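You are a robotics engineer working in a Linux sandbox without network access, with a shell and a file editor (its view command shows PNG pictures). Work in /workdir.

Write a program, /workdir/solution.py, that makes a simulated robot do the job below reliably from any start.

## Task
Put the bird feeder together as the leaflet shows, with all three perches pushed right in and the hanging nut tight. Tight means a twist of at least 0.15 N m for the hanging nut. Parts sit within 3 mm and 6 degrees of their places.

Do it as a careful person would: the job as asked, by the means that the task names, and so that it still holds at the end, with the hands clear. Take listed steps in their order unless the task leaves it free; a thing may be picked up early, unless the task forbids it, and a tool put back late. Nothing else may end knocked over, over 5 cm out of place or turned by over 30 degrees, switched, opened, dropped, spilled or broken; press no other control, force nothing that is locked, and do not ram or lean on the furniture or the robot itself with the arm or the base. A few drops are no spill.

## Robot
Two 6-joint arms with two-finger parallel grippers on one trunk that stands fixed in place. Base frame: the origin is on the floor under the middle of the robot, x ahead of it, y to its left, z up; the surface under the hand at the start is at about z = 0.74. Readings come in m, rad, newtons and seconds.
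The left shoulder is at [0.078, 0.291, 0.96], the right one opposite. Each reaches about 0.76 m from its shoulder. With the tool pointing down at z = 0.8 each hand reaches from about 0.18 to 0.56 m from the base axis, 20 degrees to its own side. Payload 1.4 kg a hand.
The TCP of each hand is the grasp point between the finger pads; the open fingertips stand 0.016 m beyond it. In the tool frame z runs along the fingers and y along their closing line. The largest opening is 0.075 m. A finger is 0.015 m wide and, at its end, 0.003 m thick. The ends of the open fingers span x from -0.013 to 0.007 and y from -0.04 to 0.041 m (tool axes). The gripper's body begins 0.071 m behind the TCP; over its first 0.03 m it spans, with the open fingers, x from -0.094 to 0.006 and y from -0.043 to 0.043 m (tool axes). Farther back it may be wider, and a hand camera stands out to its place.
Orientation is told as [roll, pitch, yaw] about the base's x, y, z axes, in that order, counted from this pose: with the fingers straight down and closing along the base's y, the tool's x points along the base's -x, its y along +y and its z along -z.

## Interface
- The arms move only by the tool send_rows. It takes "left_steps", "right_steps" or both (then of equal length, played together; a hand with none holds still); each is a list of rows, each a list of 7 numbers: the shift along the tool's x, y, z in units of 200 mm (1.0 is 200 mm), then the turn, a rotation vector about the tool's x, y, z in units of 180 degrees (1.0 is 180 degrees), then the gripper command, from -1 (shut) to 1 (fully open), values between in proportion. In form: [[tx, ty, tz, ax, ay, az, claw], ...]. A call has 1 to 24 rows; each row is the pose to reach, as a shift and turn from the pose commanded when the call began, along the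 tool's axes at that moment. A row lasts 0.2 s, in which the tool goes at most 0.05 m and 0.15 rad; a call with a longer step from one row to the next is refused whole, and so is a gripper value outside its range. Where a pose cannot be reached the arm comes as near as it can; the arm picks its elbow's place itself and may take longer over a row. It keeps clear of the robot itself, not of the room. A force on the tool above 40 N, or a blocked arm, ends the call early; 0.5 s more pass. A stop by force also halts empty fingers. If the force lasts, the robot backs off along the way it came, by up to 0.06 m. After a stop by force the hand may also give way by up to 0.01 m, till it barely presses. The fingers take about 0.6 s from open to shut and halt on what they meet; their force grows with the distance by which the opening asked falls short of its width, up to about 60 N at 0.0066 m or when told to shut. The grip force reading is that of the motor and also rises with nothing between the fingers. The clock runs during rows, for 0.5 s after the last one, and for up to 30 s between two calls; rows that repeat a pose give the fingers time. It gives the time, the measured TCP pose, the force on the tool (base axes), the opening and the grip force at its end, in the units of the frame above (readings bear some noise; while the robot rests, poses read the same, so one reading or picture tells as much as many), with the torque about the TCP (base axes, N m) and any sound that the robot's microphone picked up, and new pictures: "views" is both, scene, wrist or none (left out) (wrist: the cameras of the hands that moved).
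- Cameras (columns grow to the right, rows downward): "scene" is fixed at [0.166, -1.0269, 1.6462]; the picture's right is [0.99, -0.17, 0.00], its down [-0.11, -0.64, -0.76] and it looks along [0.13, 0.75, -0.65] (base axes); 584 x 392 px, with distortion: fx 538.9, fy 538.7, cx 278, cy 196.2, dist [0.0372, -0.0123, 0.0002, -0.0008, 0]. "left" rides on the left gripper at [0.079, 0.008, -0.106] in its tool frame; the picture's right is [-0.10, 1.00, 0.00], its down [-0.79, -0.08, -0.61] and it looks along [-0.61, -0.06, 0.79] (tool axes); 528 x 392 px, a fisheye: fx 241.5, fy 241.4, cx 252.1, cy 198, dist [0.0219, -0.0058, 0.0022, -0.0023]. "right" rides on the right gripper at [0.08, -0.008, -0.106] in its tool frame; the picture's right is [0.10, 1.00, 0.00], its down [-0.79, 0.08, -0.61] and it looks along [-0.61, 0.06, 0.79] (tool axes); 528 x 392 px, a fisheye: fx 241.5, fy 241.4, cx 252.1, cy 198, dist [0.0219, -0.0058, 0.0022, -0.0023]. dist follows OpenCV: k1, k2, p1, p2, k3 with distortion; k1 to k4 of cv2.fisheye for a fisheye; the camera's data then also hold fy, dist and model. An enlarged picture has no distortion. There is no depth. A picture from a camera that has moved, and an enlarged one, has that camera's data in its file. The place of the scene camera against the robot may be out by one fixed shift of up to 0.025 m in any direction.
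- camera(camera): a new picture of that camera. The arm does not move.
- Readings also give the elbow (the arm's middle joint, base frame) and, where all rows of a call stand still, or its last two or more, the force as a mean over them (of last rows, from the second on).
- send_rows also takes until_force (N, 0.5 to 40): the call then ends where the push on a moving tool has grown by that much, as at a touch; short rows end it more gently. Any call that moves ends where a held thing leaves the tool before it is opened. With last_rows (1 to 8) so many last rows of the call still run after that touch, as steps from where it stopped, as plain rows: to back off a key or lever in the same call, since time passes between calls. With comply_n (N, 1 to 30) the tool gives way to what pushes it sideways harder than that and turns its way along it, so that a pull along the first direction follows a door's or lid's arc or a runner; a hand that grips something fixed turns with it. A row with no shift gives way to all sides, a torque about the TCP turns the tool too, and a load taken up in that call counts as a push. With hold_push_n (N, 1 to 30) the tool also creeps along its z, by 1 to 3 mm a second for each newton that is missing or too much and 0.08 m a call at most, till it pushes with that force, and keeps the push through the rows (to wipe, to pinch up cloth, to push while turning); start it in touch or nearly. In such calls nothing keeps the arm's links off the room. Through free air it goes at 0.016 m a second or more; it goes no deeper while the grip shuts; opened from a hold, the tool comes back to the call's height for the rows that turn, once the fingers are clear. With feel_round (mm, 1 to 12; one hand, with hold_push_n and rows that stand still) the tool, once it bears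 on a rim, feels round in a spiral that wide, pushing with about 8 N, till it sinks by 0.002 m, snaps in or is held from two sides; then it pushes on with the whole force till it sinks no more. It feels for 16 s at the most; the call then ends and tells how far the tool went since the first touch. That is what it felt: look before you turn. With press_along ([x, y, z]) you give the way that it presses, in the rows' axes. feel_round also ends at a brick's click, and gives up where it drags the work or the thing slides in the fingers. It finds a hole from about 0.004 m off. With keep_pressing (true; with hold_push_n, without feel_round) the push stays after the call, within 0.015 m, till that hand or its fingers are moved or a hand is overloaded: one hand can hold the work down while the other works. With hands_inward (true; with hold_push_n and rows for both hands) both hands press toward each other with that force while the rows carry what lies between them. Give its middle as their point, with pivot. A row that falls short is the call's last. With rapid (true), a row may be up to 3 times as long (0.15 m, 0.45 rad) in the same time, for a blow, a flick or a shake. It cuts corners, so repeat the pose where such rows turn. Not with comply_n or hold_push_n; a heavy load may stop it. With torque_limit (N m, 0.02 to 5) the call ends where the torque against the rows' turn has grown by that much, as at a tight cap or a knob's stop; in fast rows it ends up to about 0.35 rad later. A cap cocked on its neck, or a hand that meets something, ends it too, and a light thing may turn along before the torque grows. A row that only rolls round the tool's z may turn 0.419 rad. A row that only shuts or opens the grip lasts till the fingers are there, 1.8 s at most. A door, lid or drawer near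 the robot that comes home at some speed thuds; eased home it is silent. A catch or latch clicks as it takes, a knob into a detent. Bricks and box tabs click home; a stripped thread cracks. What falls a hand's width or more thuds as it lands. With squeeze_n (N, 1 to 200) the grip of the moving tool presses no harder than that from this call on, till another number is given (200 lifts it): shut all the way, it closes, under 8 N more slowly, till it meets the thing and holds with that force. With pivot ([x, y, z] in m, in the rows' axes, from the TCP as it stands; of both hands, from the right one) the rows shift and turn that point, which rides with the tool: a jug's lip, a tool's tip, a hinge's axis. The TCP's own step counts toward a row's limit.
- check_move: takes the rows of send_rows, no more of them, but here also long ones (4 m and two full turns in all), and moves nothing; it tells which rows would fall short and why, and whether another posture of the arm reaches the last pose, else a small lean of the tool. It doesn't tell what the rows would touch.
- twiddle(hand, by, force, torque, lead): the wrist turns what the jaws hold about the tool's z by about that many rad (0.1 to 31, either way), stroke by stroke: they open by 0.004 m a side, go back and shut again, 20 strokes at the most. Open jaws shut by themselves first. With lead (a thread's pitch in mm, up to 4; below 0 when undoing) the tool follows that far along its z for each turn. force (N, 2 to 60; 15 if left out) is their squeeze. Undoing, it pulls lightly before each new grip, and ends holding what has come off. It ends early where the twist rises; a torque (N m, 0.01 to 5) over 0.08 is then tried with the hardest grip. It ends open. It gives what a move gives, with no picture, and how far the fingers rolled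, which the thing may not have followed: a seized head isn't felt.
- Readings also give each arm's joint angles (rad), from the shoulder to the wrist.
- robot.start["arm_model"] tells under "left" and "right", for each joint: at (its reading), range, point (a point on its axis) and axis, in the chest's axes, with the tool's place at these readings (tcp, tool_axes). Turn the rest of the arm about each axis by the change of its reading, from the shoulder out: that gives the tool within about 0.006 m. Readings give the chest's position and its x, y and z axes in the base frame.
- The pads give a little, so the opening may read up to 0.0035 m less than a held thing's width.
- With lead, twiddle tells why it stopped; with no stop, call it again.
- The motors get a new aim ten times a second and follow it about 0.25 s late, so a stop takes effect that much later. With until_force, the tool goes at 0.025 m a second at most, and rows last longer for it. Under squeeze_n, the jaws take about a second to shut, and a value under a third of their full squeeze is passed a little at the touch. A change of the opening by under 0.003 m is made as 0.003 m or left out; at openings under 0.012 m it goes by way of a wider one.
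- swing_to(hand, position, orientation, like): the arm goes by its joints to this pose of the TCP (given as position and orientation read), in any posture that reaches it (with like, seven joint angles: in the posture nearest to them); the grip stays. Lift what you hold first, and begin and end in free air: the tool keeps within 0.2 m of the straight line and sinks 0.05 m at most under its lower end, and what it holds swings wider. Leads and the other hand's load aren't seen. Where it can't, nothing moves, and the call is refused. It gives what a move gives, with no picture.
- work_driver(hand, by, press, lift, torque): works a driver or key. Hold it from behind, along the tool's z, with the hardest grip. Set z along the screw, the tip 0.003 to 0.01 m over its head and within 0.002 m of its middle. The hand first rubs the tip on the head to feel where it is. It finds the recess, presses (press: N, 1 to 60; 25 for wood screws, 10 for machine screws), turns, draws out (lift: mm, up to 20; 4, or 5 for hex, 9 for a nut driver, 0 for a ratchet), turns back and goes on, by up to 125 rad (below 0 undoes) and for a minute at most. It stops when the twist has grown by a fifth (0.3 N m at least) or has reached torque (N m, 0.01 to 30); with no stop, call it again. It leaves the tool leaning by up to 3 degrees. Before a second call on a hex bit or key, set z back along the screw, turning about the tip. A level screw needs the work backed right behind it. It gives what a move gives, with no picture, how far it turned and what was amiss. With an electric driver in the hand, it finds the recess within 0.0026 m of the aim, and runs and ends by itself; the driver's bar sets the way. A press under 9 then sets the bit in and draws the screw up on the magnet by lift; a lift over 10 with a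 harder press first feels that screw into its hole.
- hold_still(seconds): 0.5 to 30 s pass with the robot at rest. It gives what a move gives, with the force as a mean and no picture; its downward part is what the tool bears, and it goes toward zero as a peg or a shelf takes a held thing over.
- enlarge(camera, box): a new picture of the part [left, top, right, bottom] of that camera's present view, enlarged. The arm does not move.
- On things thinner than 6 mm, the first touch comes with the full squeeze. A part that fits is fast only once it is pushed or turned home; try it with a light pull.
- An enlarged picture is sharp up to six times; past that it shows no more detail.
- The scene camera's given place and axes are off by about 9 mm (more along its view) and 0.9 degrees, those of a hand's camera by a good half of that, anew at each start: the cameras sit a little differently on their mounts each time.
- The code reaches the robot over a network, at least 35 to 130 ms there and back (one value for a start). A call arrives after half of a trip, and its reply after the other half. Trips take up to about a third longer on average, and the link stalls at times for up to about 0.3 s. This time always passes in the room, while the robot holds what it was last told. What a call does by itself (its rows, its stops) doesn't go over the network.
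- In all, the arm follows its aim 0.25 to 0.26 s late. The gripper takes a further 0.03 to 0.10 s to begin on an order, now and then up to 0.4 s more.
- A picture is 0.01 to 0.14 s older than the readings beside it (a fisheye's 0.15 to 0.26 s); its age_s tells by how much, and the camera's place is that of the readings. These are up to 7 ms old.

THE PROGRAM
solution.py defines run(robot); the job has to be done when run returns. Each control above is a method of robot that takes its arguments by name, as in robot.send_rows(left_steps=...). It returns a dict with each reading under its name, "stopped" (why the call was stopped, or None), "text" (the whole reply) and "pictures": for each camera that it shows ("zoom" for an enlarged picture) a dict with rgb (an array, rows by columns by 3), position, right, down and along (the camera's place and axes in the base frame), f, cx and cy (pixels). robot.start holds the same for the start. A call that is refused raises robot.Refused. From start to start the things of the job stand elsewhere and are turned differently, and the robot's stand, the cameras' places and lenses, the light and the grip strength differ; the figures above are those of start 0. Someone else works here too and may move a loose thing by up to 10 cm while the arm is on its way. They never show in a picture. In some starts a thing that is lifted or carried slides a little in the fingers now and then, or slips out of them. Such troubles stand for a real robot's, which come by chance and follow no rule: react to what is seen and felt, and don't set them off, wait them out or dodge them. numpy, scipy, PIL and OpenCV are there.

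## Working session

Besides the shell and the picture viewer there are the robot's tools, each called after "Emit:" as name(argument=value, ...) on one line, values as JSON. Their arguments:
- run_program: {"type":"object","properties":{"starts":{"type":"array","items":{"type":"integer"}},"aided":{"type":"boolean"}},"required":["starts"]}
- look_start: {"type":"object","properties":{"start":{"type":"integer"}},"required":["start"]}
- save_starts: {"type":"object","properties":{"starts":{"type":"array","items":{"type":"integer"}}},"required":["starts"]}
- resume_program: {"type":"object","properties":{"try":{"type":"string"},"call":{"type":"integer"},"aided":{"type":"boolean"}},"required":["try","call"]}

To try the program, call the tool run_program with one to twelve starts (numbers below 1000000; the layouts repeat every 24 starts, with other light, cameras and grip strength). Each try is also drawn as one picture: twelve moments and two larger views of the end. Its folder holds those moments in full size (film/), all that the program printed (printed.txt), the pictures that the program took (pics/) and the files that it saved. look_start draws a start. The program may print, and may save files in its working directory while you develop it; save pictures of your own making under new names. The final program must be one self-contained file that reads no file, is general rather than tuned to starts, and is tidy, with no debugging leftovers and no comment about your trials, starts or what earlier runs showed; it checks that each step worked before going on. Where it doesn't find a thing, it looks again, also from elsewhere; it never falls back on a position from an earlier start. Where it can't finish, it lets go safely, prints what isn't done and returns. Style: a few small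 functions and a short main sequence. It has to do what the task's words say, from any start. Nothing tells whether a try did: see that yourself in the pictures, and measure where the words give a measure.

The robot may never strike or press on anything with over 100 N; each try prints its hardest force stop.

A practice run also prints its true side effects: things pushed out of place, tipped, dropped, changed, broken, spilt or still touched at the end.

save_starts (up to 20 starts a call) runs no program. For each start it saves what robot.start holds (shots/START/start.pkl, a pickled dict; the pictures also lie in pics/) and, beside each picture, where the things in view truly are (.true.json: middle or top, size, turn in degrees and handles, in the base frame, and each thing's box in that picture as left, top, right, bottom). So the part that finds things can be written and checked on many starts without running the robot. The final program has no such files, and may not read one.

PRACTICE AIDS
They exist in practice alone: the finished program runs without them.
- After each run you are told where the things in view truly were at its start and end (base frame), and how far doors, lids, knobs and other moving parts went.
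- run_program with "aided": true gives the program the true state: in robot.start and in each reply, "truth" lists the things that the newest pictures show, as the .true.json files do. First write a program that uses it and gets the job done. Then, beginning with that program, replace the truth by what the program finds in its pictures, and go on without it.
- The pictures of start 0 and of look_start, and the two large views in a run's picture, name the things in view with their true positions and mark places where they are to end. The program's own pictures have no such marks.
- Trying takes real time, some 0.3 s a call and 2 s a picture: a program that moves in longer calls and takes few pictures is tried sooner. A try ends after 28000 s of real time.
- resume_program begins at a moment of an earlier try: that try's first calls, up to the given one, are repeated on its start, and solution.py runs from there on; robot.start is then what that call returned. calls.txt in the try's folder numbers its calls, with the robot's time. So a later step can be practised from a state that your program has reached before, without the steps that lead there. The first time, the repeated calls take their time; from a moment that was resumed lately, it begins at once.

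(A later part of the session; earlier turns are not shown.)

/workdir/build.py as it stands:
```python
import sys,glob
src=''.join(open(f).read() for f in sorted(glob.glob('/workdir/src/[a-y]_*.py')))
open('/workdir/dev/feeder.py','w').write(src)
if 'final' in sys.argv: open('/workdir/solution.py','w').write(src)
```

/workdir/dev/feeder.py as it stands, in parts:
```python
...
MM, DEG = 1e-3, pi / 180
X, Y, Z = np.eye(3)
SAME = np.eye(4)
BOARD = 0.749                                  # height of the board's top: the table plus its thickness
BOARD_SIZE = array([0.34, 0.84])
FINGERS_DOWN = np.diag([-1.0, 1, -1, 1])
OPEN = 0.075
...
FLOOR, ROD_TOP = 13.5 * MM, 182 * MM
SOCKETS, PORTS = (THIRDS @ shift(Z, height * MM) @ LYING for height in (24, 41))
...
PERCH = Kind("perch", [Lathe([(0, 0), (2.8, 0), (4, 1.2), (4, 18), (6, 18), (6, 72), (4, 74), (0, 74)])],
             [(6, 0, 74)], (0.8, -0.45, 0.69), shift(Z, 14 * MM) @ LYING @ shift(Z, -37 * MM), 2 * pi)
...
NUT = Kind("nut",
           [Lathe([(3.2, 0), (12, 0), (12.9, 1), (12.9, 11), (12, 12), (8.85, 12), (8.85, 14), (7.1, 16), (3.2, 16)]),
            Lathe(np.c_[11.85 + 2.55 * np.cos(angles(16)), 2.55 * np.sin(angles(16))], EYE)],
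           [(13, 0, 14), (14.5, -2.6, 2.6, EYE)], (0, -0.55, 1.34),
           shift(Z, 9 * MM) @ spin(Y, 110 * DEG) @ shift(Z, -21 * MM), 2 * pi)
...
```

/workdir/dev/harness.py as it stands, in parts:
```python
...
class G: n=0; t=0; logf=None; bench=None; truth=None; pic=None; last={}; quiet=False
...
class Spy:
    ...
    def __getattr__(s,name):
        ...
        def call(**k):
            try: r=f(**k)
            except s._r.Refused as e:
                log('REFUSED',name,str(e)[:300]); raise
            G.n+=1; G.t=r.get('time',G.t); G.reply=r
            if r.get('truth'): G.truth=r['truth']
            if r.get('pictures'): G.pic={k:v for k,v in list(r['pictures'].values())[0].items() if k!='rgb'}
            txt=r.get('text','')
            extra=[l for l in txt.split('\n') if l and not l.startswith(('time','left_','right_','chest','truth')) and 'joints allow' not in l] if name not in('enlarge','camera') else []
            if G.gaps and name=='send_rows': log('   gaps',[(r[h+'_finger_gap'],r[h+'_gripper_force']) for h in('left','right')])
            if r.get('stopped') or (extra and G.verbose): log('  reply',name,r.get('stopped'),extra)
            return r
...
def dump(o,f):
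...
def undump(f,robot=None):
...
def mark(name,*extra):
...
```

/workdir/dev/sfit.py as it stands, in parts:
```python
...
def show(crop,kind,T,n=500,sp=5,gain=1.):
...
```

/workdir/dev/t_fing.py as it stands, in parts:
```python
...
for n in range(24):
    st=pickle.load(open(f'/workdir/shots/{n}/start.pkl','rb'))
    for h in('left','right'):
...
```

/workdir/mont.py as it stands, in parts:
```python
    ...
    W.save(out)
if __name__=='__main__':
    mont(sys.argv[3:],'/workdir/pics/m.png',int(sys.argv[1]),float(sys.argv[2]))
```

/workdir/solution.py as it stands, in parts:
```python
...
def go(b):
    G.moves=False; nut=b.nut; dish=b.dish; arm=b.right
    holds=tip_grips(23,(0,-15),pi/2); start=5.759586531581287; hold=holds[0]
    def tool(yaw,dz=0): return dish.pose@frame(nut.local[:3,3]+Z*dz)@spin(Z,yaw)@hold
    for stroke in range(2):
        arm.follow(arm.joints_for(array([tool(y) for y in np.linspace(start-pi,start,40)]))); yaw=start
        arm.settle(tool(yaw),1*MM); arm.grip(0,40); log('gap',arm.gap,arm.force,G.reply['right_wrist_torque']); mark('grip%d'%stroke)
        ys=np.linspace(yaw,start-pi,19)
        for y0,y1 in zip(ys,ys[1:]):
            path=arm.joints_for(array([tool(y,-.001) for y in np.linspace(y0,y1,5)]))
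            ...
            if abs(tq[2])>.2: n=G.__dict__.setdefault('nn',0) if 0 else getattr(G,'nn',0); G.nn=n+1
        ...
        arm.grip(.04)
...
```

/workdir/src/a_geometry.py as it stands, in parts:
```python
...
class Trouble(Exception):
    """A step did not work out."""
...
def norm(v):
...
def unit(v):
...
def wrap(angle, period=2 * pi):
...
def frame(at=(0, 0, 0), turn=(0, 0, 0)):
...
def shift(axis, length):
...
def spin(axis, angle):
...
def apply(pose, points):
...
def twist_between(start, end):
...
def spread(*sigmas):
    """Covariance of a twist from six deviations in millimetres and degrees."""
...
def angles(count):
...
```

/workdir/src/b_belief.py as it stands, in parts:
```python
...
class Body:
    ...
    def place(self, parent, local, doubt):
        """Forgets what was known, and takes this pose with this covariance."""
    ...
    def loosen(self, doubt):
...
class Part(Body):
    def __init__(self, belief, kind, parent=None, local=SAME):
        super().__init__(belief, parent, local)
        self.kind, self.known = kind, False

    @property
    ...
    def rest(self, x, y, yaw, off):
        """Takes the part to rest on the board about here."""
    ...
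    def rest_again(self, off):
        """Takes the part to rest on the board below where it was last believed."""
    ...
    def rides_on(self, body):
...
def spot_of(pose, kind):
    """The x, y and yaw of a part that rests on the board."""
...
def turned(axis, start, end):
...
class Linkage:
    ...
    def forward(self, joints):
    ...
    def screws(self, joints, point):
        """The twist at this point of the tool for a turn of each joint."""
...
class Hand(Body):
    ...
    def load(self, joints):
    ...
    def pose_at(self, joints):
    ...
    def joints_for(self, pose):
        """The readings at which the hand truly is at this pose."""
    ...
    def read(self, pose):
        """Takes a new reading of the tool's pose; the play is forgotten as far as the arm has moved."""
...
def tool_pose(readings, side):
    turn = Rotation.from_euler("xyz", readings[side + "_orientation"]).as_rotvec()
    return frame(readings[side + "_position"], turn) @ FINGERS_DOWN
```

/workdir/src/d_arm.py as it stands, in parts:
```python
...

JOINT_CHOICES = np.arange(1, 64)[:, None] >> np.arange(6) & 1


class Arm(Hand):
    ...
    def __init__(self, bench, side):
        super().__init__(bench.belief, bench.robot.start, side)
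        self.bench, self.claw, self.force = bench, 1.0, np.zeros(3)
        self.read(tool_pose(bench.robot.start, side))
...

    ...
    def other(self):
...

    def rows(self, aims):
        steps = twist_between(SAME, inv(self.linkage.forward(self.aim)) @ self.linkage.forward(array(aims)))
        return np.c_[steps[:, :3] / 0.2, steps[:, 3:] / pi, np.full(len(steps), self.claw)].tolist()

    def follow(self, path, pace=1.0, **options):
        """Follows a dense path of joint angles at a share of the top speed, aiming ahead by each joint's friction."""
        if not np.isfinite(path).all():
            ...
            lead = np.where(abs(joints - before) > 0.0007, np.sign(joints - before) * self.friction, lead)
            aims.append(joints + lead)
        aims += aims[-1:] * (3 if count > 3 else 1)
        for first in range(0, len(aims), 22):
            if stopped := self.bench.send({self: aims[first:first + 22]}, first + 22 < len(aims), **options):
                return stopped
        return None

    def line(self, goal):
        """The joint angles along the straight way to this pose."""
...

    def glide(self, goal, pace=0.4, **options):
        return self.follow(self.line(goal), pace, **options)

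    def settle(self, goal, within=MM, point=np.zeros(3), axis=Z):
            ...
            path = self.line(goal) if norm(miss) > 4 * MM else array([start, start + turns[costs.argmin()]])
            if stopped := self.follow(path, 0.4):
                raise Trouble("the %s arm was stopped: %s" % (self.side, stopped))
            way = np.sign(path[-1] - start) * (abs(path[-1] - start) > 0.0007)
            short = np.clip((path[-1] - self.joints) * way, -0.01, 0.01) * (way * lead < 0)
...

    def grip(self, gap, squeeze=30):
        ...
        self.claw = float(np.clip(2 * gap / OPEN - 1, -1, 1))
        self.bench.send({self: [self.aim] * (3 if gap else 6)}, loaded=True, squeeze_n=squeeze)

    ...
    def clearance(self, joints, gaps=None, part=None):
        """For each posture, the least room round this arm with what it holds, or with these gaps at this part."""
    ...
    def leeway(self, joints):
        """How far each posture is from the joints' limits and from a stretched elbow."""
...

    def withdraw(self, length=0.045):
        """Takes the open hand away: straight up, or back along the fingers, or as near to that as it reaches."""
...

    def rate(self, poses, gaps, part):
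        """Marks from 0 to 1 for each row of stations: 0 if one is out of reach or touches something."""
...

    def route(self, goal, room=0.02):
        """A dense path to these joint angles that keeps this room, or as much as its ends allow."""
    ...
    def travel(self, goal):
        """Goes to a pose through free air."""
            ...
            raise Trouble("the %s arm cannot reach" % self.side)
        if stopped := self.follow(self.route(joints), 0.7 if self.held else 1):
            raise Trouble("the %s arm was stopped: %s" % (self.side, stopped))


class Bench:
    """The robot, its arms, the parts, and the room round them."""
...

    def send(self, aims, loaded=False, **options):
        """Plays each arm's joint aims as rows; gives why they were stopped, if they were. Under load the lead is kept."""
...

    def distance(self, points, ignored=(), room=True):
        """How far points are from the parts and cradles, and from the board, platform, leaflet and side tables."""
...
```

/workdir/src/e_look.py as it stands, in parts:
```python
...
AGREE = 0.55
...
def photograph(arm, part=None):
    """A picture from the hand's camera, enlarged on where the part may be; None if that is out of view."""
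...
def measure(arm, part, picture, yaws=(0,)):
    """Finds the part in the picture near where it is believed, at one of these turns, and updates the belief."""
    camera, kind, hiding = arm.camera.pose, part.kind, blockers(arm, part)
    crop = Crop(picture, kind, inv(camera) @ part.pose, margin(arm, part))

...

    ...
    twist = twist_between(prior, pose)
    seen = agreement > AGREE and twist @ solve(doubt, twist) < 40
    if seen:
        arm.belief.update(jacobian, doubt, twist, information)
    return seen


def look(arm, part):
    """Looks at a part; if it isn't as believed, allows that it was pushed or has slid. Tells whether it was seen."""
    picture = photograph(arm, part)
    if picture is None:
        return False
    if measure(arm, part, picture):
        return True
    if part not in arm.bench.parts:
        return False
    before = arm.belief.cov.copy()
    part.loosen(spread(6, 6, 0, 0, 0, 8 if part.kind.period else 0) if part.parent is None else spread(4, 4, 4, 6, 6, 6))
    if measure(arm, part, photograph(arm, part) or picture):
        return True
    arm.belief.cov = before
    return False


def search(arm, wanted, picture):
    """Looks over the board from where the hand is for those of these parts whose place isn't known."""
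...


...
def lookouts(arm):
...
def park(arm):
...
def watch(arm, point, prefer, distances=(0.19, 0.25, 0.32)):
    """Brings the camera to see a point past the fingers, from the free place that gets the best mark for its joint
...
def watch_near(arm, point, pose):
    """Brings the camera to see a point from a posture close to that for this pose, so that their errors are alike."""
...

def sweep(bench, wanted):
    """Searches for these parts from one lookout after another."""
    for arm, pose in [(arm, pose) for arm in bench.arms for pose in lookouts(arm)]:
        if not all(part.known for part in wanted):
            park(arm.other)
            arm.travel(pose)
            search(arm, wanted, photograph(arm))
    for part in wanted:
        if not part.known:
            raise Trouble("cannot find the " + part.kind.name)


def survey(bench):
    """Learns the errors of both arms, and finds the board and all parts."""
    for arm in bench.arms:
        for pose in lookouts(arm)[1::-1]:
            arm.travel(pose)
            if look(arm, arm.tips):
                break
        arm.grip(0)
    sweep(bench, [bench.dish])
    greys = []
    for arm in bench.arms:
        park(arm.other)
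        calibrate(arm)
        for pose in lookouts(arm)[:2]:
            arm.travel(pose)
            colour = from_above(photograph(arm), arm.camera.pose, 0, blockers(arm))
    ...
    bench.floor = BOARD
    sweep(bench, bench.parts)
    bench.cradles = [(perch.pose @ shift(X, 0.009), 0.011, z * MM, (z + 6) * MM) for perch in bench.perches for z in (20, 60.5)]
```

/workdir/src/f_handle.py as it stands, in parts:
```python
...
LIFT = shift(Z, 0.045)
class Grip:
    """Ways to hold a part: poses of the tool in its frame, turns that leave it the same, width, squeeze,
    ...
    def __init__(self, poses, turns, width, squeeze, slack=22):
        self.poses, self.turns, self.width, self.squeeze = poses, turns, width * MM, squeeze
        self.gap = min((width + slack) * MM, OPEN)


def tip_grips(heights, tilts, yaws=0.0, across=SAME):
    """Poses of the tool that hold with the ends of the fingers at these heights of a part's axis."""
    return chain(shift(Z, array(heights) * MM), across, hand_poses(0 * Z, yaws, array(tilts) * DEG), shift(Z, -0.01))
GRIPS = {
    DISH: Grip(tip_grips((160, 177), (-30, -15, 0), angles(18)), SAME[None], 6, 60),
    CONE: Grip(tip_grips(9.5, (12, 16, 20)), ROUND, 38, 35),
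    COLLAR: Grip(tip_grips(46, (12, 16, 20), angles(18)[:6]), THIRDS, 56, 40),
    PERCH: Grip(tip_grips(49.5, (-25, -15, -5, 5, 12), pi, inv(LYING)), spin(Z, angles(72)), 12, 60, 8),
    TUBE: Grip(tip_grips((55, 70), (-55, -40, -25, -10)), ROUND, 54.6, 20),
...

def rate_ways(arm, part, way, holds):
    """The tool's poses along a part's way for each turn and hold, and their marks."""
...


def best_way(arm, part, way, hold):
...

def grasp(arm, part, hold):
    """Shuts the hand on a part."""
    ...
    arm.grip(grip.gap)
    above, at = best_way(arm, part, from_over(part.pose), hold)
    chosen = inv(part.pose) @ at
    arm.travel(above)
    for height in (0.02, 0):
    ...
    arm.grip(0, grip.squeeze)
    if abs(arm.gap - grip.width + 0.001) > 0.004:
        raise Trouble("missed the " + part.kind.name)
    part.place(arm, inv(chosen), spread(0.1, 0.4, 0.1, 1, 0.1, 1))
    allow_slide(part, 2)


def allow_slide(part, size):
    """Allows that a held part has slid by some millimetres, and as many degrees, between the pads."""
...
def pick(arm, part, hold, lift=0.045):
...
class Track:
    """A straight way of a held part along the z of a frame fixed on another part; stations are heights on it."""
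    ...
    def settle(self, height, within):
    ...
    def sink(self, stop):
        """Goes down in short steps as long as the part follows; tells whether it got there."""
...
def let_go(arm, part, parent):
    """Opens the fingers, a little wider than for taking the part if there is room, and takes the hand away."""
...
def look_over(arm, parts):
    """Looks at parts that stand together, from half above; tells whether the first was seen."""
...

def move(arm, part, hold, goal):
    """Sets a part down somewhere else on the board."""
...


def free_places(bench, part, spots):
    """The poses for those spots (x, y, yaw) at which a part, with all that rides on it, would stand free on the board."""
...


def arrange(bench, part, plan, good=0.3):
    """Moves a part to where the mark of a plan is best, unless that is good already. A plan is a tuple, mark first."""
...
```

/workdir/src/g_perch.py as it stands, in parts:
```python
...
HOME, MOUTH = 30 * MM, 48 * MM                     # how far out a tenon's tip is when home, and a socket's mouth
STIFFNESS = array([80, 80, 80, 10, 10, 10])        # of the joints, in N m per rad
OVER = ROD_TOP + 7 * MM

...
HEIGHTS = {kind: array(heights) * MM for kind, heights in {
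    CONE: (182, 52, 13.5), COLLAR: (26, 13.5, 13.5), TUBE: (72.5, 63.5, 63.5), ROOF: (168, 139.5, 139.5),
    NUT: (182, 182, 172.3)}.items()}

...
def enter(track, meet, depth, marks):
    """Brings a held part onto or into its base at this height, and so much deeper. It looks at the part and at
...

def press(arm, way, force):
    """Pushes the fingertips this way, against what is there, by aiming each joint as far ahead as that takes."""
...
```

```bash
cd /workdir; cp -r src /tmp/src_old; cat > /tmp/e.py <<'EOF'
import sys; sys.path.insert(0,'dev'); from ed import *
D='src/d_arm.py'
sub(D,'''JOINT_CHOICES = np.arange(1, 64)[:, None] >> np.arange(6) & 1
''','''JOINT_CHOICES = np.arange(1, 64)[:, None] >> np.arange(6) & 1
STIFFNESS = array([80, 80, 80, 10, 10, 10])        # of the joints, in N m per rad
''',
'''self.bench, self.claw, self.force = bench, 1.0, np.zeros(3)''','''self.bench, self.claw, self.torque = bench, 1.0, np.zeros(3)''',
'''    def follow(self, path, pace=1.0, **options):
        """Follows a dense path of joint angles at a share of the top speed, aiming ahead by each joint's friction."""''',
'''    def strain(self, joints, force):
        """How far ahead each joint has to be aimed for the fingertips to push with this force."""
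        return self.linkage.screws(joints, 0.01 * Z)[:, :3] @ force / STIFFNESS

    def follow(self, path, pace=1.0, push=np.zeros(3), **options):
        """Follows a dense path of joint angles at a share of the top speed, aiming ahead by each joint's friction."""''',
'''            aims.append(joints + lead)
''','''            aims.append(joints + lead + self.strain(joints, push))
''',
'''            if stopped := self.bench.send({self: aims[first:first + 22]}, first + 22 < len(aims), **options):
                return stopped
        return None
''','''            if self.send(aims[first:first + 22], push.any() or first + 22 < len(aims), **options):
                break
''',
'''    def rows(self, aims):
        steps = twist_between(SAME, inv(self.linkage.forward(self.aim)) @ self.linkage.forward(array(aims)))
        return np.c_[steps[:, :3] / 0.2, steps[:, 3:] / pi, np.full(len(steps), self.claw)].tolist()
''','''    def send(self, aims, loaded, **options):
        """Plays joint aims as rows, and tells whether a torque limit ended them. Only a load keeps a long lead."""
        steps = twist_between(SAME, inv(self.linkage.forward(self.aim)) @ self.linkage.forward(array(aims)))
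        rows = np.c_[steps[:, :3] / 0.2, steps[:, 3:] / pi, np.full(len(steps), self.claw)].tolist()
        try:
            reply = self.bench.robot.send_rows(**{self.side + "_steps": rows}, **options)
        except self.bench.robot.Refused as why:
            raise Trouble("a move was refused: %s" % why)
        self.read(tool_pose(reply, self.side))
        self.gap, self.torque = reply[self.side + "_finger_gap"], array(reply[self.side + "_wrist_torque"])
        lead = (aims[-1] - self.joints) * (not reply["stopped"])
        self.aim = self.joints + (lead if loaded else np.clip(lead, -self.friction, self.friction))
        if reply["stopped"] and "torque_limit" not in options:
            raise Trouble("the %s arm was stopped: %s" % (self.side, reply["stopped"]))
        return bool(reply["stopped"])
''',
'''    def glide(self, goal, pace=0.4, **options):
        return self.follow(self.line(goal), pace, **options)
''','''    def glide(self, goal, pace=0.4):
        self.follow(self.line(goal), pace)

    def press(self, force):
        self.send([self.aim + share * self.strain(self.joints, force) for share in (0.3, 0.6, 1, 1)], True)
''',
'''            if stopped := self.follow(path, 0.4):
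                raise Trouble("the %s arm was stopped: %s" % (self.side, stopped))
''','''            self.follow(path, 0.4)
''',
'''self.bench.send({self: [self.aim] * (3 if gap else 6)}, loaded=True, squeeze_n=squeeze)''','''self.send([self.aim] * (3 if gap else 6), True, squeeze_n=squeeze)''',
'''        if stopped := self.follow(self.route(joints), 0.7 if self.held else 1):
            raise Trouble("the %s arm was stopped: %s" % (self.side, stopped))
''','''        self.follow(self.route(joints), 0.7 if self.held else 1)
''')
cut(D,'    def withdraw(self','    def rate(self','''    def way_out(self, poses):
        """The freest short path away from one of these poses: up, back along the fingers, or toward the shoulder."""
        paths = []
        for pose in poses:
            back, home = -pose[:3, 2], unit((self.linkage.points[0] - pose[:3, 3]) * [1, 1, 0])
            paths += [self.joints_for(shift(unit(way), np.linspace(0, 0.045, 16)) @ pose)
                      for way in (Z, back, Z + back, 3 * Z + home, Z + home)]
        paths = [path for path in paths if self.leeway(path).min() > 0]
        if not paths:
            raise Trouble("the %s arm has no way out" % self.side)
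        return max(paths, key=lambda path: np.minimum(self.clearance(path[::3]), 0.004).sum()
                   + 0.02 * min(self.leeway(path).min(), 0.1))

    def withdraw(self):
        self.follow(self.way_out([self.pose]), 0.4)

''')
cut(D,'    def send(self, aims, loaded=False','    def distance(self','')
sub('src/b_belief.py','''        self.kind, self.known = kind, False
''','''        self.kind, self.known, self.picked_at = kind, False, None
''')

E='src/e_look.py'
sub(E,'''    seen = agreement > AGREE and''','''    if not information.any():
        return None
    seen = agreement > AGREE and''',
'''    return seen
''','''    return bool(seen)
''',
'''"""Finds the part in the picture near where it is believed, at one of these turns, and updates the belief."""''',
'''"""Finds the part in the picture near where it is believed, at one of these turns, and updates the belief.
    Tells whether it is there, or gives None if too little of it can show."""''')
cut(E,'def look(arm, part):','def search(','''def look(arm, part):
    """Measures a part in a new picture; if it isn't as believed, allows that it was pushed or has slid."""
    picture = photograph(arm, part)
    seen = picture and measure(arm, part, picture)
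    if seen is False and part in arm.bench.parts:
        before = arm.belief.cov.copy()
        part.loosen(spread(4, 4, 4, 6, 6, 6) if part.parent else spread(6, 6, 0, 0, 0, 8 * bool(part.kind.period)))
        seen = measure(arm, part, photograph(arm, part) or picture)
        if not seen:
            arm.belief.cov = before
    return seen


''')
cut(E,'def sweep(','def survey(','''def sweep(bench, wanted):
    """Searches for these parts from one lookout after another; tells whether all were found."""
    for arm, pose in [(arm, pose) for arm in bench.arms for pose in lookouts(arm)]:
        if not all(part.known for part in wanted):
            park(arm.other)
            arm.travel(pose)
            search(arm, wanted, photograph(arm))
    return all(part.known for part in wanted)


def find(bench, wanted):
    if not sweep(bench, wanted):
        raise Trouble("cannot find the " + next(part.kind.name for part in wanted if not part.known))


def take_stock(bench):
    """Parks the arms, looks whether the loose parts are still where they were, and finds those that aren't."""
    for arm in bench.arms:
        park(arm)
    for part in bench.parts:
        if part.known and part.parent is None:
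            arm = min(bench.arms, key=lambda arm: norm(arm.pose[:3, 3] - part.middle))
            part.known = look(arm, part) is not False or bool(look(arm.other, part))
    find(bench, bench.parts)


''')
sub(E,'sweep(bench, [bench.dish])','find(bench, [bench.dish])','''    sweep(bench, bench.parts)
''','''    find(bench, bench.parts)
''')

F='src/f_handle.py'
cut(F,'def rate_ways(','def grasp(','''def rate_ways(arm, part, way, holds, grip=None):
    """The tool's poses along a part's way for each turn and hold, and their marks."""
    grip = grip or GRIPS[part.kind]
    stations = way @ (grip.turns[:, None] @ holds)[:, :, None]
    return stations, arm.rate(stations, [grip.gap, grip.width], part)


def from_over(pose):
    return array([LIFT, SAME]) @ pose


def best(plans):
    """A plan is a tuple with its mark first."""
    return max(plans, key=lambda plan: plan[0])


def plan_carry(bench, part, way, floor=0.0):
    """The mark, arm and hold for picking a part up and bringing it along a way. With a floor, holds count a little
    that can only be taken once the part lies elsewhere."""
    plans, holds = [], GRIPS[part.kind].poses
    for arm in bench.arms:
        marks = rate_ways(arm, part, way, holds)[1].max(0)
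        if marks.any():
            marks[marks > 0] *= rate_ways(arm, part, from_over(part.pose), holds[marks > 0])[1].max(0, initial=floor)
        plans.append((marks.max(), arm, holds[marks.argmax()]))
    return best(plans)


''')
sub(F,'''    above, at = best_way(arm, part, from_over(part.pose), hold)
    chosen = inv(part.pose) @ at
''','''    stations, marks = rate_ways(arm, part, from_over(part.pose), hold[None])
    if not marks.any():
        raise Trouble("the %s arm cannot reach the %s" % (arm.side, part.kind.name))
    above, at = stations[marks.argmax(), 0]
    chosen = inv(part.pose) @ at
''',
'''    if abs(arm.gap - grip.width + 0.001) > 0.004:
        raise Trouble("missed the " + part.kind.name)
''','''    if not grip.holds(arm):
        raise Trouble("missed the " + part.kind.name)
    part.picked_at = part.pose
''',
'''        self.gap = min((width + slack) * MM, OPEN)
''','''        self.gap = min((width + slack) * MM, OPEN)

    def holds(self, arm):
        return arm.claw == -1 and abs(arm.gap - self.width + 0.001) < 0.004
''')
cut(F,'def move(','def free_places(','''def set_down(arm, part, goal):
    arm.travel(shift(Z, 0.02) @ goal @ inv(part.local))
    allow_slide(part, 2)
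    look(arm, part)
    arm.settle(shift(Z, 0.006) @ goal @ inv(part.local), 2 * MM)
    arm.glide(shift(Z, -0.002) @ goal @ inv(part.local), 0.15)
    let_go(arm, part, None)
    part.rest_again(5)
    if not look_over(arm, [other for other in (arm.bench.collar,) if other.parent is part] + [part]):
        raise Trouble("lost the " + part.kind.name)


''')
cut(F,'def arrange(',None,'''def arrange(bench, part, mark, good):
    """Moves a part to the place on the board that gets the best mark, unless its mark is good already."""
    here, dice, top, chosen = part.local, np.random.default_rng(0), 1.5 * mark(), None
    spots = dice.uniform([bench.board[0, 0], -0.35, -pi], [bench.board[1, 0], 0.35, pi], (900, 3))
    for _ in range(3 * int(top < 1.5 * good)):
        for goal in free_places(bench, part, spots)[:200]:
            part.local = goal
            worth = mark()
            part.local = here
            if worth > top:
                ease, arm, hold = plan_carry(bench, part, from_over(goal))
                if worth * ease ** 0.3 > top:
                    top, chosen = worth * ease ** 0.3, (arm, hold, goal)
        spots = dice.normal(spot_of(chosen[2], part.kind), [0.02, 0.02, 0.25], (40, 3)) if chosen else spots[::-1]
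    if chosen:
        arm, hold, goal = chosen
        pick(arm, part, hold, 0.02)
        set_down(arm, part, goal)
        park(arm)


def prepare(bench, part, plan, good, outlook=lambda: 1):
    """Moves the feeder, while its rod is free, and then the part, if that makes for a better plan; gives the plan."""
    if not bench.roof.rides_on(bench.dish):
        arrange(bench, bench.dish, lambda: (ahead := outlook()) and ahead * plan(0.15)[0], good)
    arrange(bench, part, lambda: plan(0)[0], good)
    mark, *how = plan(0)
    if mark == 0 or outlook() == 0:
        raise Trouble("there is no room or reach for the " + part.kind.name)
    return how
''')

Gf='src/g_perch.py'
sub(Gf,'''STIFFNESS = array([80, 80, 80, 10, 10, 10])        # of the joints, in N m per rad
''','','NUT: (182, 182, 172.3)}.items()}','''NUT: (182, 178, 178)}.items()}
NUT_SEAT, PITCH = 172.3 * MM, 1 * MM
EYE_GRIP = Grip(tip_grips(25, 0, pi / 2), spin(Z, angles(24)), 5.1, 40, 35)''')
cut(Gf,'def press(',None,'''def confirm(arm, part, marks):
    """Looks at a part on the feeder, from elsewhere too if need be; tells whether it is where it is believed."""
    for steep in (None, 0.7, 0.3):
        if steep is None or watch(arm, part.middle, lambda joints, ways, distances: -3 * abs(ways[:, 2] - steep)
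                                  - 3 * abs(distances - 0.22) - 0.2 * norm(joints - arm.joints)):
            if [look(arm, thing) for thing in marks + [part]][-1]:
                return True
    return False


def plan_perch(bench, perch, floor):
    taken = [other.local[:3, 2] for other in bench.perches if other.parent is bench.collar]
    way = shift(Z, array([MOUTH + 0.012, HOME]))
    return best((*plan_carry(bench, perch, bench.collar.pose @ socket @ way, floor), socket)
                for socket in SOCKETS if all(axis @ socket[:3, 2] < 0.5 for axis in taken))


def fit_perch(bench, perch, good):
    collar = bench.collar
    if perch.parent is not collar:
        arm, hold, socket = prepare(bench, perch, lambda floor: plan_perch(bench, perch, floor), good)
        pick(arm, perch, hold)
        track = Track(arm, perch, collar, socket, [MOUTH + 0.012, HOME])
        watch_near(arm, collar.middle + 0.02 * Z, track.tool(MOUTH))
        if not any([look(arm, part) for part in (collar, bench.dish)]):
            raise Trouble("cannot see the feeder")
        arm.travel(track.tool(MOUTH + 0.017))
        enter(track, MOUTH, MOUTH - HOME - 0.004, [collar, bench.dish])
        arm.glide(track.tool(HOME), 0.25)
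        push_home(arm, perch, socket, 2.5)
    socket = max(SOCKETS, key=lambda socket: socket[:3, 2] @ perch.local[:3, 2])
    for _ in range(3):
        if (inv(socket) @ perch.local)[2, 3] < HOME + 1.5 * MM:
            return
        _, arm, hold = plan_carry(bench, perch, from_over(perch.pose))
        park(arm.other)
        grasp(arm, perch, hold)
        push_home(arm, perch, socket, 5)
    raise Trouble("a perch does not go right in")


def push_home(arm, perch, socket, force):
    bench = arm.bench
    arm.press(-perch.pose[:3, 2] * force)
    let_go(arm, perch, bench.collar)
    perch.place(bench.collar, socket @ shift(Z, HOME), spread(2, 2, 1.5, 3, 3, 3))
    bench.dish.loosen(spread(1, 1, 0, 0, 0, 1))
    if not confirm(arm, perch, [bench.collar]):
        check_not_dropped(bench, perch)


def check_not_dropped(bench, part):
    """For a part that was felt to go home but doesn't show there: makes sure that it doesn't lie on the board."""
    base, local, part.known = part.parent, part.local, False
    if sweep(bench, [part]):
        raise Trouble("the %s has come off" % part.kind.name)
    part.place(base, local, spread(1, 1, 1, 2, 2, 5))
    part.known = True


def plan_stack(bench, part, floor):
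    return plan_carry(bench, part, bench.dish.pose @ shift(Z, np.linspace(OVER, HEIGHTS[part.kind][1], 3)), floor)


def plan_turning(bench):
    """The mark, the arm, and the tool's poses along half a turn clockwise on the nut's eye."""
    way = bench.dish.pose @ shift(Z, HEIGHTS[NUT][2]) @ spin(Z, -np.linspace(0, pi, 7))
    rated = [(arm, *rate_ways(arm, bench.nut, way, EYE_GRIP.poses, EYE_GRIP)) for arm in bench.arms]
    return best((marks.max(), arm, stations[marks.argmax(), 0]) for arm, stations, marks in rated)


def nut_outlook(bench):
    """How well the nut can be put on and turned where the feeder stands."""
    turning = plan_turning(bench)[0]
    return turning and min(1, 2 * turning, 8 * plan_stack(bench, bench.nut, 0.2)[0])


def stack(bench, part, good):
    dish, (meet, stop, seat) = bench.dish, HEIGHTS[part.kind]
    if part.rides_on(dish):
        return
    arm, hold = prepare(bench, part, lambda floor: plan_stack(bench, part, floor), good,
                        lambda: nut_outlook(bench) if part is bench.roof else 1)
    pick(arm, part, hold)
    base = bench.collar if part is bench.tube else dish
    track = Track(arm, part, base, shift(Z, -FLOOR * (base is not dish)), np.linspace(OVER, stop, 3))
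    marks = [other for other in (bench.collar, bench.roof, dish) if other.rides_on(dish)]
    watch_near(arm, bench.rod.pose[:3, 3] - 0.06 * Z, track.tool(OVER))
    if not any([look(arm, other) for other in marks + [bench.rod]]):
        raise Trouble("cannot see the feeder")
    arm.travel(track.tool(OVER + 0.006))
    try:
        lower(track, marks)
    except Trouble:
        arm.glide(track.tool(OVER + 0.006))
        raise
    let_go(arm, part, base)
    turn = turned(Z, X, part.local[:3, 0]) if part is bench.nut else turned(Z, X, track.frame[:3, 0])
    part.place(base, frame(track.frame[:3, 3] + Z * seat, Z * turn), spread(0.6, 0.6, 2, 1.5, 1.5, 3))
    if not confirm(arm, part, marks[-1:]):
        check_not_dropped(bench, part)


def lower(track, marks):
    """Brings a held part from over the rod down to where it is let go."""
    arm, part, (meet, stop, _) = track.arm, track.part, HEIGHTS[track.part.kind]
    if meet < 0.1:
        allow_slide(part, 1)
        look(arm, part)
        arm.glide(track.tool(meet + 0.025))
    enter(track, meet, min(meet - stop, 0.012), marks + [arm.bench.rod] * int(meet > 0.1))
    if stop < meet - 0.013:
        park(arm.other)
        arm.glide(track.tool(stop + 0.008), 0.3)
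        if not track.sink(stop):
            raise Trouble("the %s does not go down" % part.kind.name)


def tighten(bench, nut, good):
    """Turns the nut by its eye, half a turn at a time, until the wrist feels it tight."""
    dish, (mark, arm, stations) = bench.dish, plan_turning(bench)
    if mark == 0:
        raise Trouble("cannot reach the nut's eye")
    first = turned(Z, X, (inv(dish.pose) @ stations[0] @ inv(EYE_GRIP.poses[0]))[:3, 0])

    def tool(turn):
        return dish.pose @ shift(Z, nut.local[2, 3]) @ spin(Z, first - turn) @ EYE_GRIP.poses[0]

    def reached():
        return wrap(turned(Z, arm.pose[:3, 1], tool(pi / 2)[:3, 1])) + pi / 2

    def swing(turn, **options):
        arm.follow(arm.joints_for(tool(np.linspace(reached(), turn, 40))), **options)

    arm.grip(EYE_GRIP.gap)
    way = arm.way_out(stations)
    arm.travel(arm.pose_at(way[-1]))
    if not [look(arm, part) for part in (nut, bench.roof)][-1]:
        raise Trouble("cannot see the feeder")
    arm.follow(arm.way_out([tool(reached())])[::-1], 0.3)
    for _ in range(20):
        start = (first - turned(Z, X, nut.local[:3, 0]) + 0.3) % pi - 0.3
        swing(start)
        drag = max(abs(arm.torque[2]), 0.05)
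        look(arm, bench.roof)
        arm.settle(tool(start), 1.2 * MM)
        arm.grip(0, EYE_GRIP.squeeze)
        if not EYE_GRIP.holds(arm):
            raise Trouble("missed the nut's eye")
        swing(pi, push=-4 * Z, torque_limit=0.3)
        twist, turn = arm.torque[2] - drag, reached() - start
        arm.grip(EYE_GRIP.gap)
        height = max(nut.local[2, 3] - PITCH * turn / 2 / pi, NUT_SEAT)
        nut.place(dish, frame(Z * height, Z * (first - start - turn)), spread(0.2, 0.2, 1, 0.2, 0.2, 5))
        dish.loosen(spread(1, 1, 0, 0, 0, 2))
        if twist > 0.22:
            arm.withdraw()
            return
    raise Trouble("the nut does not get tight")
''')
open('src/h_job.py','w').write('''

# ---------------------------------------------------------------- the job

def free_hands(bench):
    """Puts back what a hand still holds, gives up what it has lost, and takes both hands away."""
    for arm in bench.arms:
        for part in [part for part in arm.held if part.parent is arm]:
            if GRIPS[part.kind].holds(arm):
                set_down(arm, part, part.picked_at)
            else:
                part.rest_again(30)
                part.known = False
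        if arm.clearance(arm.joints[None])[0] < 0.015:
            arm.grip(min(arm.gap + 0.02, OPEN))
            arm.withdraw()
        park(arm)


def attempt(bench, step, part):
    """Tries a step several times, each time asking for an easier layout; tells whether it worked."""
    for good in (0.15, 0.2, 0.3, 0.4, 0.5):
        try:
            free_hands(bench)
            take_stock(bench)
            step(bench, part, good)
            return True
        except Trouble as why:
            print("trouble with the %s: %s" % (part.kind.name, why))
    return False


def steps(bench):
    return ([(stack, bench.cone), (stack, bench.collar)] + [(fit_perch, perch) for perch in bench.perches]
            + [(stack, bench.tube), (stack, bench.roof), (stack, bench.nut), (tighten, bench.nut)])


def run(robot):
    bench = Bench(robot)
    survey(bench)
    for step, part in steps(bench):
        if not attempt(bench, step, part):
            print("not done: the " + part.kind.name)
            break
    free_hands(bench)
''')
EOF
python3 /tmp/e.py && python3 build.py && cat > dev/fake.py <<'EOF'
"a kinematic stand-in: perfect perception, for the planning"
import sys; sys.path.insert(0,'/workdir/dev')
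from harness import *
class Fake:
    class Refused(Exception): pass
    def __init__(s,n):
        s.start=pickle.load(open(f'/workdir/shots/{n}/start.pkl','rb')); s.T={h:tool_pose(s.start,h) for h in('left','right')}; s.r=dict(s.start,stopped=None,text='',pictures={}); s.n=0; s.turns=0
    def send_rows(s,**k):
        for h in s.T:
            if h+'_steps' in k:
                R=array(k[h+'_steps']); P=frame(R[:,:3]*.2,R[:,3:6]*pi); d=twist_between(np.r_[SAME[None],P[:-1]],P)
                assert len(R)<=24 and norm(d[:,:3]).max()<.05 and norm(d[:,3:]).max()<.15,(len(R),d)
                arm=getattr(G.bench,h); s.T[h]=s.T[h]@P[-1]
                s.r[h+'_position']=s.T[h][:3,3]; s.r[h+'_orientation']=Rotation.from_matrix(s.T[h][:3,:3]@FINGERS_DOWN[:3,:3]).as_euler('xyz')
                if R[-1,6]>-1: s.r[h+'_finger_gap']=(R[-1,6]+1)/2*.075
                elif 'squeeze_n' in k:
                    near=[p for p in G.bench.parts if p.known and G.bench.distance(apply(arm.pose,Z[None]*.01),[q for q in G.bench.parts if q is not p],False)[0]<.002]
                    p=min(near,key=lambda p:p.kind.radius,default=None)
                    s.r[h+'_finger_gap']=0 if p is None else .005 if p.kind is NUT and p.parent is G.bench.dish else GRIPS[p.kind].width
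                s.turns+='torque_limit' in k; s.r[h+'_wrist_torque']=[0,0,.4*('torque_limit' in k and s.turns>4)]
        return s.r
def truths(n):
    T={}
    for f in sorted(glob.glob(f'/workdir/shots/{n}/pics/*.true.json')):
        d=json.load(open(f)); d=d if isinstance(d,list) else d.get('things',d)
        for t in d: T.setdefault(t['name'].split()[-1],{})[tuple(t['centre'])]=t['yaw']
    return T
def setup(n,seed=0):
    G.n=0; b=G.bench=Bench(Spy(Fake(n))); T=truths(n); dice=np.random.default_rng(n+100*seed); perch=sorted(T['perch'],key=lambda c:-c[1])
    for a in b.arms:
        a.friction=np.full(6,1e-9); a.values[a.OFFSETS]=dice.normal(0,1,6)*array([.5,.5,.5,3,1,2.5])*DEG; a.read(tool_pose(b.robot.start,a.side))
    for p in b.parts:
        c=perch[b.perches.index(p)] if p.kind is PERCH else list(T[p.kind.name])[0]; yaw=T[p.kind.name][c]*DEG
        p.rest(c[0],c[1],{PERCH:pi,NUT:yaw-pi/2}.get(p.kind,yaw),1)
    b.board=array([perch[0][0]+.069,perch[0][1]+.172])+np.outer((-.5,.5),BOARD_SIZE); b.floor=BOARD
    b.cradles=[(p.pose@shift(X,.009),.011,z*MM,(z+6)*MM) for p in b.perches for z in (20,60.5)]
    b.belief.cov*=1e-2; return b
notes=[]
def wrapf(name,fmt):
    f=getattr(F,name)
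    def g(*a,**k):
        t=time.time(); r=f(*a,**k); s=fmt(a,r,time.time()-t)
        if s: notes.append(s)
        return r
    setattr(F,name,g)
wrapf('set_down',lambda a,r,t:'[%s>%.2f,%.2f]'%(a[1].kind.name[:4],*a[2][:2,3]))
wrapf('prepare',lambda a,r,t:'%s:%s%.2f%s'%(a[1].kind.name[:3],r[0].side[0].upper(),a[2](0)[0],'(%ds)'%t if t>20 else ''))
F.look=lambda arm,part:True; F.print=lambda s:notes.append('!!'+s); G.moves=False; G.quiet=True
def job(n,seed=0):
    b=setup(n,seed); notes.clear(); t=time.time()
    for step,part in F.steps(b):
        if step is F.tighten: notes.append('turn:%.2f'%F.plan_turning(b)[0])
        for good in (.15,.3):
            try:
                F.free_hands(b); dump(b,f'/tmp/fk_{n}.pkl'); getattr(F,step.__name__)(b,part,good); break
            except Trouble as e: notes.append('!!%s(%s)'%(e,traceback.extract_tb(e.__traceback__)[-3:][0].name))
        else: break
    else: F.free_hands(b)
    print(n,' '.join(notes),'| %d calls %ds'%(G.n,time.time()-t),flush=True)
if __name__=='__main__':
    for n in sys.argv[1:]: job(int(n)%24,int(n)//24)
EOF
export OMP_NUM_THREADS=1 OPENBLAS_NUM_THREADS=1; timeout 500 python3 dev/fake.py 9 2>&1 | tail -20
```

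```text
Traceback (most recent call last):
  File "/workdir/dev/fake.py", line 61, in <module>
    for n in sys.argv[1:]: job(int(n)%24,int(n)//24)
                           ~~~^^^^^^^^^^^^^^^^^^^^^^
  File "/workdir/dev/fake.py", line 58, in job
    else: F.free_hands(b)
          ~~~~~~~~~~~~^^^
  File "/workdir/dev/feeder.py", line 1591, in free_hands
    arm.withdraw()
    ~~~~~~~~~~~~^^
  File "/workdir/dev/feeder.py", line 841, in withdraw
    self.follow(self.way_out([self.pose]), 0.4)
                ~~~~~~~~~~~~^^^^^^^^^^^^^
  File "/workdir/dev/feeder.py", line 836, in way_out
    raise Trouble("the %s arm has no way out" % self.side)
feeder.Trouble: the right arm has no way out
```

```bash
cd /workdir; cat > /tmp/e.py <<'EOF'
import sys; sys.path.insert(0,'dev'); from ed import *
sub('src/g_perch.py','''            arm.withdraw()
            return
''','''            way = arm.way_out(tool(np.linspace(0, pi, 7)))
            swing(reached(arm.pose_at(way[0])))
            arm.follow(way, 0.3)
            return
''','''    def reached():
        return wrap(turned(Z, arm.pose[:3, 1], tool(pi / 2)[:3, 1])) + pi / 2
''','''    def reached(pose):
        return turned(Z, pose[:3, 1], tool(pi / 2)[:3, 1]) + pi / 2
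''','np.linspace(reached(), turn, 40)','np.linspace(reached(arm.pose), turn, 40)','tool(reached())])','tool(reached(arm.pose))])','reached() - start','reached(arm.pose) - start')
sub('src/h_job.py','''        if arm.clearance(arm.joints[None])[0] < 0.015:
            arm.grip(min(arm.gap + 0.02, OPEN))
''','''        if arm.clearance(arm.joints[None])[0] < 0.005:
            arm.grip(min(arm.gap + 0.02, OPEN))
''')
sub('dev/fake.py','''    else: F.free_hands(b)
''','''    else:
        try: F.free_hands(b)
        except Trouble as e: notes.append('!!end %s'%e)
''')
EOF
python3 /tmp/e.py && python3 build.py; export OMP_NUM_THREADS=1 OPENBLAS_NUM_THREADS=1; (timeout 560 python3 dev/fake.py 9 0 1 2 3 4 5 6 8 10 11 12 > /tmp/f1.txt 2>&1 &  timeout 560 python3 dev/fake.py 7 13 14 15 16 17 18 19 20 21 22 23 > /tmp/f2.txt 2>&1; wait); cat /tmp/f1.txt /tmp/f2.txt
```

```text
9 con:L0.50 col:L0.57 per:R0.29 per:L0.29 [dish>0.44,0.04] per:R0.29 tub:L1.00 [dish>0.28,-0.04] roo:R0.75(22s) [nut>0.25,0.17] nut:L0.44 turn:0.00 | 243 calls 57s
0 con:L0.52 col:L0.65 per:R0.23 per:L0.22 [dish>0.43,0.04] per:R0.29 tub:L1.00 [dish>0.33,-0.09] roo:R0.75(22s) nut:R0.33 turn:0.00 | 243 calls 46s
1 con:L0.21 [dish>0.33,0.33] col:L0.59 per:L0.15 [dish>0.35,0.15] per:R0.29(29s) [dish>0.41,0.18] per:R0.29 tub:L1.00 roo:L0.75 nut:R0.47 turn:0.00 | 254 calls 60s
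2 con:L0.48 col:L0.18 per:R0.46 per:L0.31 [dish>0.39,-0.05] per:R0.46 !!no free way for the left arm(watch) [perc>0.41,-0.29] per:R0.43 !!no free way for the left arm(watch) | 150 calls 22s
Traceback (most recent call last):
  File "/workdir/dev/fake.py", line 63, in <module>
    for n in sys.argv[1:]: job(int(n)%24,int(n)//24)
                           ~~~^^^^^^^^^^^^^^^^^^^^^^
  File "/workdir/dev/fake.py", line 50, in job
    b=setup(n,seed); notes.clear(); t=time.time()
  File "/workdir/dev/fake.py", line 29, in setup
    G.n=0; b=G.bench=Bench(Spy(Fake(n))); T=truths(n); dice=np.random.default_rng(n+100*seed); perch=sorted(T['perch'],key=lambda c:-c[1])
                                            ~~~~~~^^^
  File "/workdir/dev/fake.py", line 26, in truths
    for t in d: T.setdefault(t['name'].split()[-1],{})[tuple(t['centre'])]=t['yaw']
                                                                           ~^^^^^^^
KeyError: 'yaw'
7 [dish>0.45,-0.14] con:R0.50 col:R0.25 per:R0.46 per:R0.32 [dish>0.50,-0.14] per:R0.46 tub:L1.00 !!there is no room or reach for the roof(stack) !!there is no room or reach for the roof(stack) | 172 calls 26s
13 con:R0.36 [dish>0.41,0.26] col:L0.66 per:R0.35 per:R0.26 [dish>0.42,0.04] per:R0.46(20s) tub:L1.00 [dish>0.39,0.14] roo:R0.69 nut:R0.15 turn:0.00 | 247 calls 41s
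Traceback (most recent call last):
  File "/workdir/dev/fake.py", line 63, in <module>
    for n in sys.argv[1:]: job(int(n)%24,int(n)//24)
                           ~~~^^^^^^^^^^^^^^^^^^^^^^
  File "/workdir/dev/fake.py", line 50, in job
    b=setup(n,seed); notes.clear(); t=time.time()
  File "/workdir/dev/fake.py", line 29, in setup
    G.n=0; b=G.bench=Bench(Spy(Fake(n))); T=truths(n); dice=np.random.default_rng(n+100*seed); perch=sorted(T['perch'],key=lambda c:-c[1])
                                            ~~~~~~^^^
  File "/workdir/dev/fake.py", line 26, in truths
    for t in d: T.setdefault(t['name'].split()[-1],{})[tuple(t['centre'])]=t['yaw']
                                                                           ~^^^^^^^
KeyError: 'yaw'
```

```bash
cd /workdir; sed -i "s/=t\['yaw'\]/=t.get('yaw',0)/" dev/fake.py; cat > /tmp/t.py <<'EOF'
import sys; sys.path.insert(0,'/workdir/dev')
from fake import *
b=undump('/workdir/runs/019_start9/ck_survey.pkl')[0]; print('nut',spot_of(b.nut.pose,NUT)/[1,1,DEG],'perch',spot_of(b.perches[0].pose,PERCH)/[1,1,DEG])
b=undump('/tmp/fk_7.pkl'); G.bench=b
print(b.board,b.dish.pose[:3,3],b.roof.pose[:3,3],[c[0][:2,3] for c in b.cradles[::2]])
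for a in b.arms: print(a.side,rate_ways(a,b.roof,from_over(b.roof.pose),GRIPS[ROOF].poses)[1].max(0), rate_ways(a,b.nut,from_over(b.nut.pose),GRIPS[NUT].poses)[1].max(0))
here=b.dish.local
for x in (.42,.44,.46,.5):
    s=''
    for y in np.arange(-.35,.36,.07):
        b.dish.local=here; free=len(free_places(b,b.dish,array([[x,y,t] for t in (0,.7,1.4)]))); b.dish.local=frame((x,y,BOARD))
        s+='%d:%d%d%d '%(free,*[min(9,np.ceil(10*v)) for v in (plan_turning(b)[0],plan_stack(b,b.nut,1)[0],plan_stack(b,b.roof,1)[0])])
    print(x,s)
EOF
python3 /tmp/t.py
```

```text
nut [  0.42  -0.31 160.31] perch [   0.31   -0.27 -179.39]
[[ 0.37 -0.5 ]
 [ 0.71  0.34]] [ 0.5  -0.14  0.75] [ 0.63 -0.03  0.75] [array([ 0.51, -0.25]), array([ 0.51, -0.31]), array([ 0.51, -0.37])]
left [0.84 0.   0.   0.   0.  ] [0. 0. 0. 0. 0. 0.]
right [0.97 0.   0.   0.   0.  ] [0.   0.   0.   0.   0.91 0.  ]
0.42 0:598 0:698 0:598 0:088 0:088 0:088 0:088 0:088 0:498 0:598 0:598 
0.44 0:398 0:398 0:098 3:098 3:088 3:088 3:088 3:098 3:098 0:298 0:188 
0.46 0:088 0:098 0:098 3:098 3:088 3:088 3:088 3:098 3:098 0:098 0:098 
0.5 0:088 0:098 0:098 3:098 3:088 0:088 3:088 3:098 3:098 0:098 0:088 
```

```bash
cd /workdir; cat > /tmp/t.py <<'EOF'
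import sys; sys.path.insert(0,'/workdir/dev')
from fake import *
b=undump('/tmp/fk_7.pkl'); G.bench=b; a=b.left; a.values[a.OFFSETS]=0
for span in (180,120,90):
  for z in (25,32):
    for tilt in (0,-10,-20,-30,-45):
        s=''
        for r in (.2,.24,.28,.32,.36,.38,.40,.42,.44,.46,.48,.5):
            st=frame((.06+r,.3,BOARD+.176))@spin(Z,angles(48)[:,None]-np.linspace(0,span*DEG,9))@tip_grips(z,tilt,pi/2)[0]
            q=a.joints_for(st.reshape(-1,4,4)).reshape(48,9,6); s+='%5.2f '%a.leeway(q).min(1).max()
        if z==25: print(span,z,tilt,s)
EOF
python3 /tmp/t.py
```

```text
180 25 0  0.26  0.29  0.28  0.23  0.16  0.11  0.04 -0.07 -0.94 -0.94 -1.00 -1.00 
180 25 -10  0.25  0.28  0.29  0.27  0.23  0.20  0.15  0.10  0.03 -0.07 -1.00 -1.00 
180 25 -20  0.21  0.25  0.26  0.24  0.20  0.17  0.13  0.08  0.01 -0.10 -1.00 -1.00 
180 25 -30  0.15  0.19  0.20  0.19  0.15  0.12  0.08  0.03 -0.04 -0.15 -1.00 -1.00 
180 25 -45 -0.10 -0.02  0.05  0.06  0.03  0.00 -0.04 -0.09 -0.17 -0.31 -1.00 -1.00 
120 25 0  0.28  0.30  0.28  0.23  0.16  0.11  0.04 -0.07 -0.65 -0.94 -0.94 -1.00 
120 25 -10  0.34  0.37  0.37  0.36  0.32  0.28  0.24  0.19  0.12  0.02 -1.00 -1.00 
120 25 -20  0.37  0.42  0.45  0.45  0.42  0.40  0.37  0.33  0.28  0.21  0.11 -1.00 
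120 25 -30  0.38  0.46  0.51  0.52  0.51  0.50  0.48  0.45  0.42  0.37  0.31  0.22 
120 25 -45  0.34  0.47  0.56  0.62  0.64  0.65  0.64  0.63  0.61  0.58  0.55  0.50 
90 25 0  0.29  0.30  0.28  0.24  0.17  0.12  0.06 -0.04 -0.21 -0.79 -1.00 -1.00 
90 25 -10  0.37  0.40  0.41  0.39  0.35  0.32  0.28  0.23  0.16  0.06 -1.00 -1.00 
90 25 -20  0.44  0.50  0.53  0.53  0.51  0.49  0.46  0.43  0.38  0.33  0.25  0.12 
90 25 -30  0.50  0.58  0.64  0.67  0.67  0.66  0.64  0.62  0.59  0.55  0.51  0.42 
90 25 -45  0.47  0.52  0.59  0.69  0.81  0.87  0.91  0.91  0.90  0.88  0.86  0.82 
```

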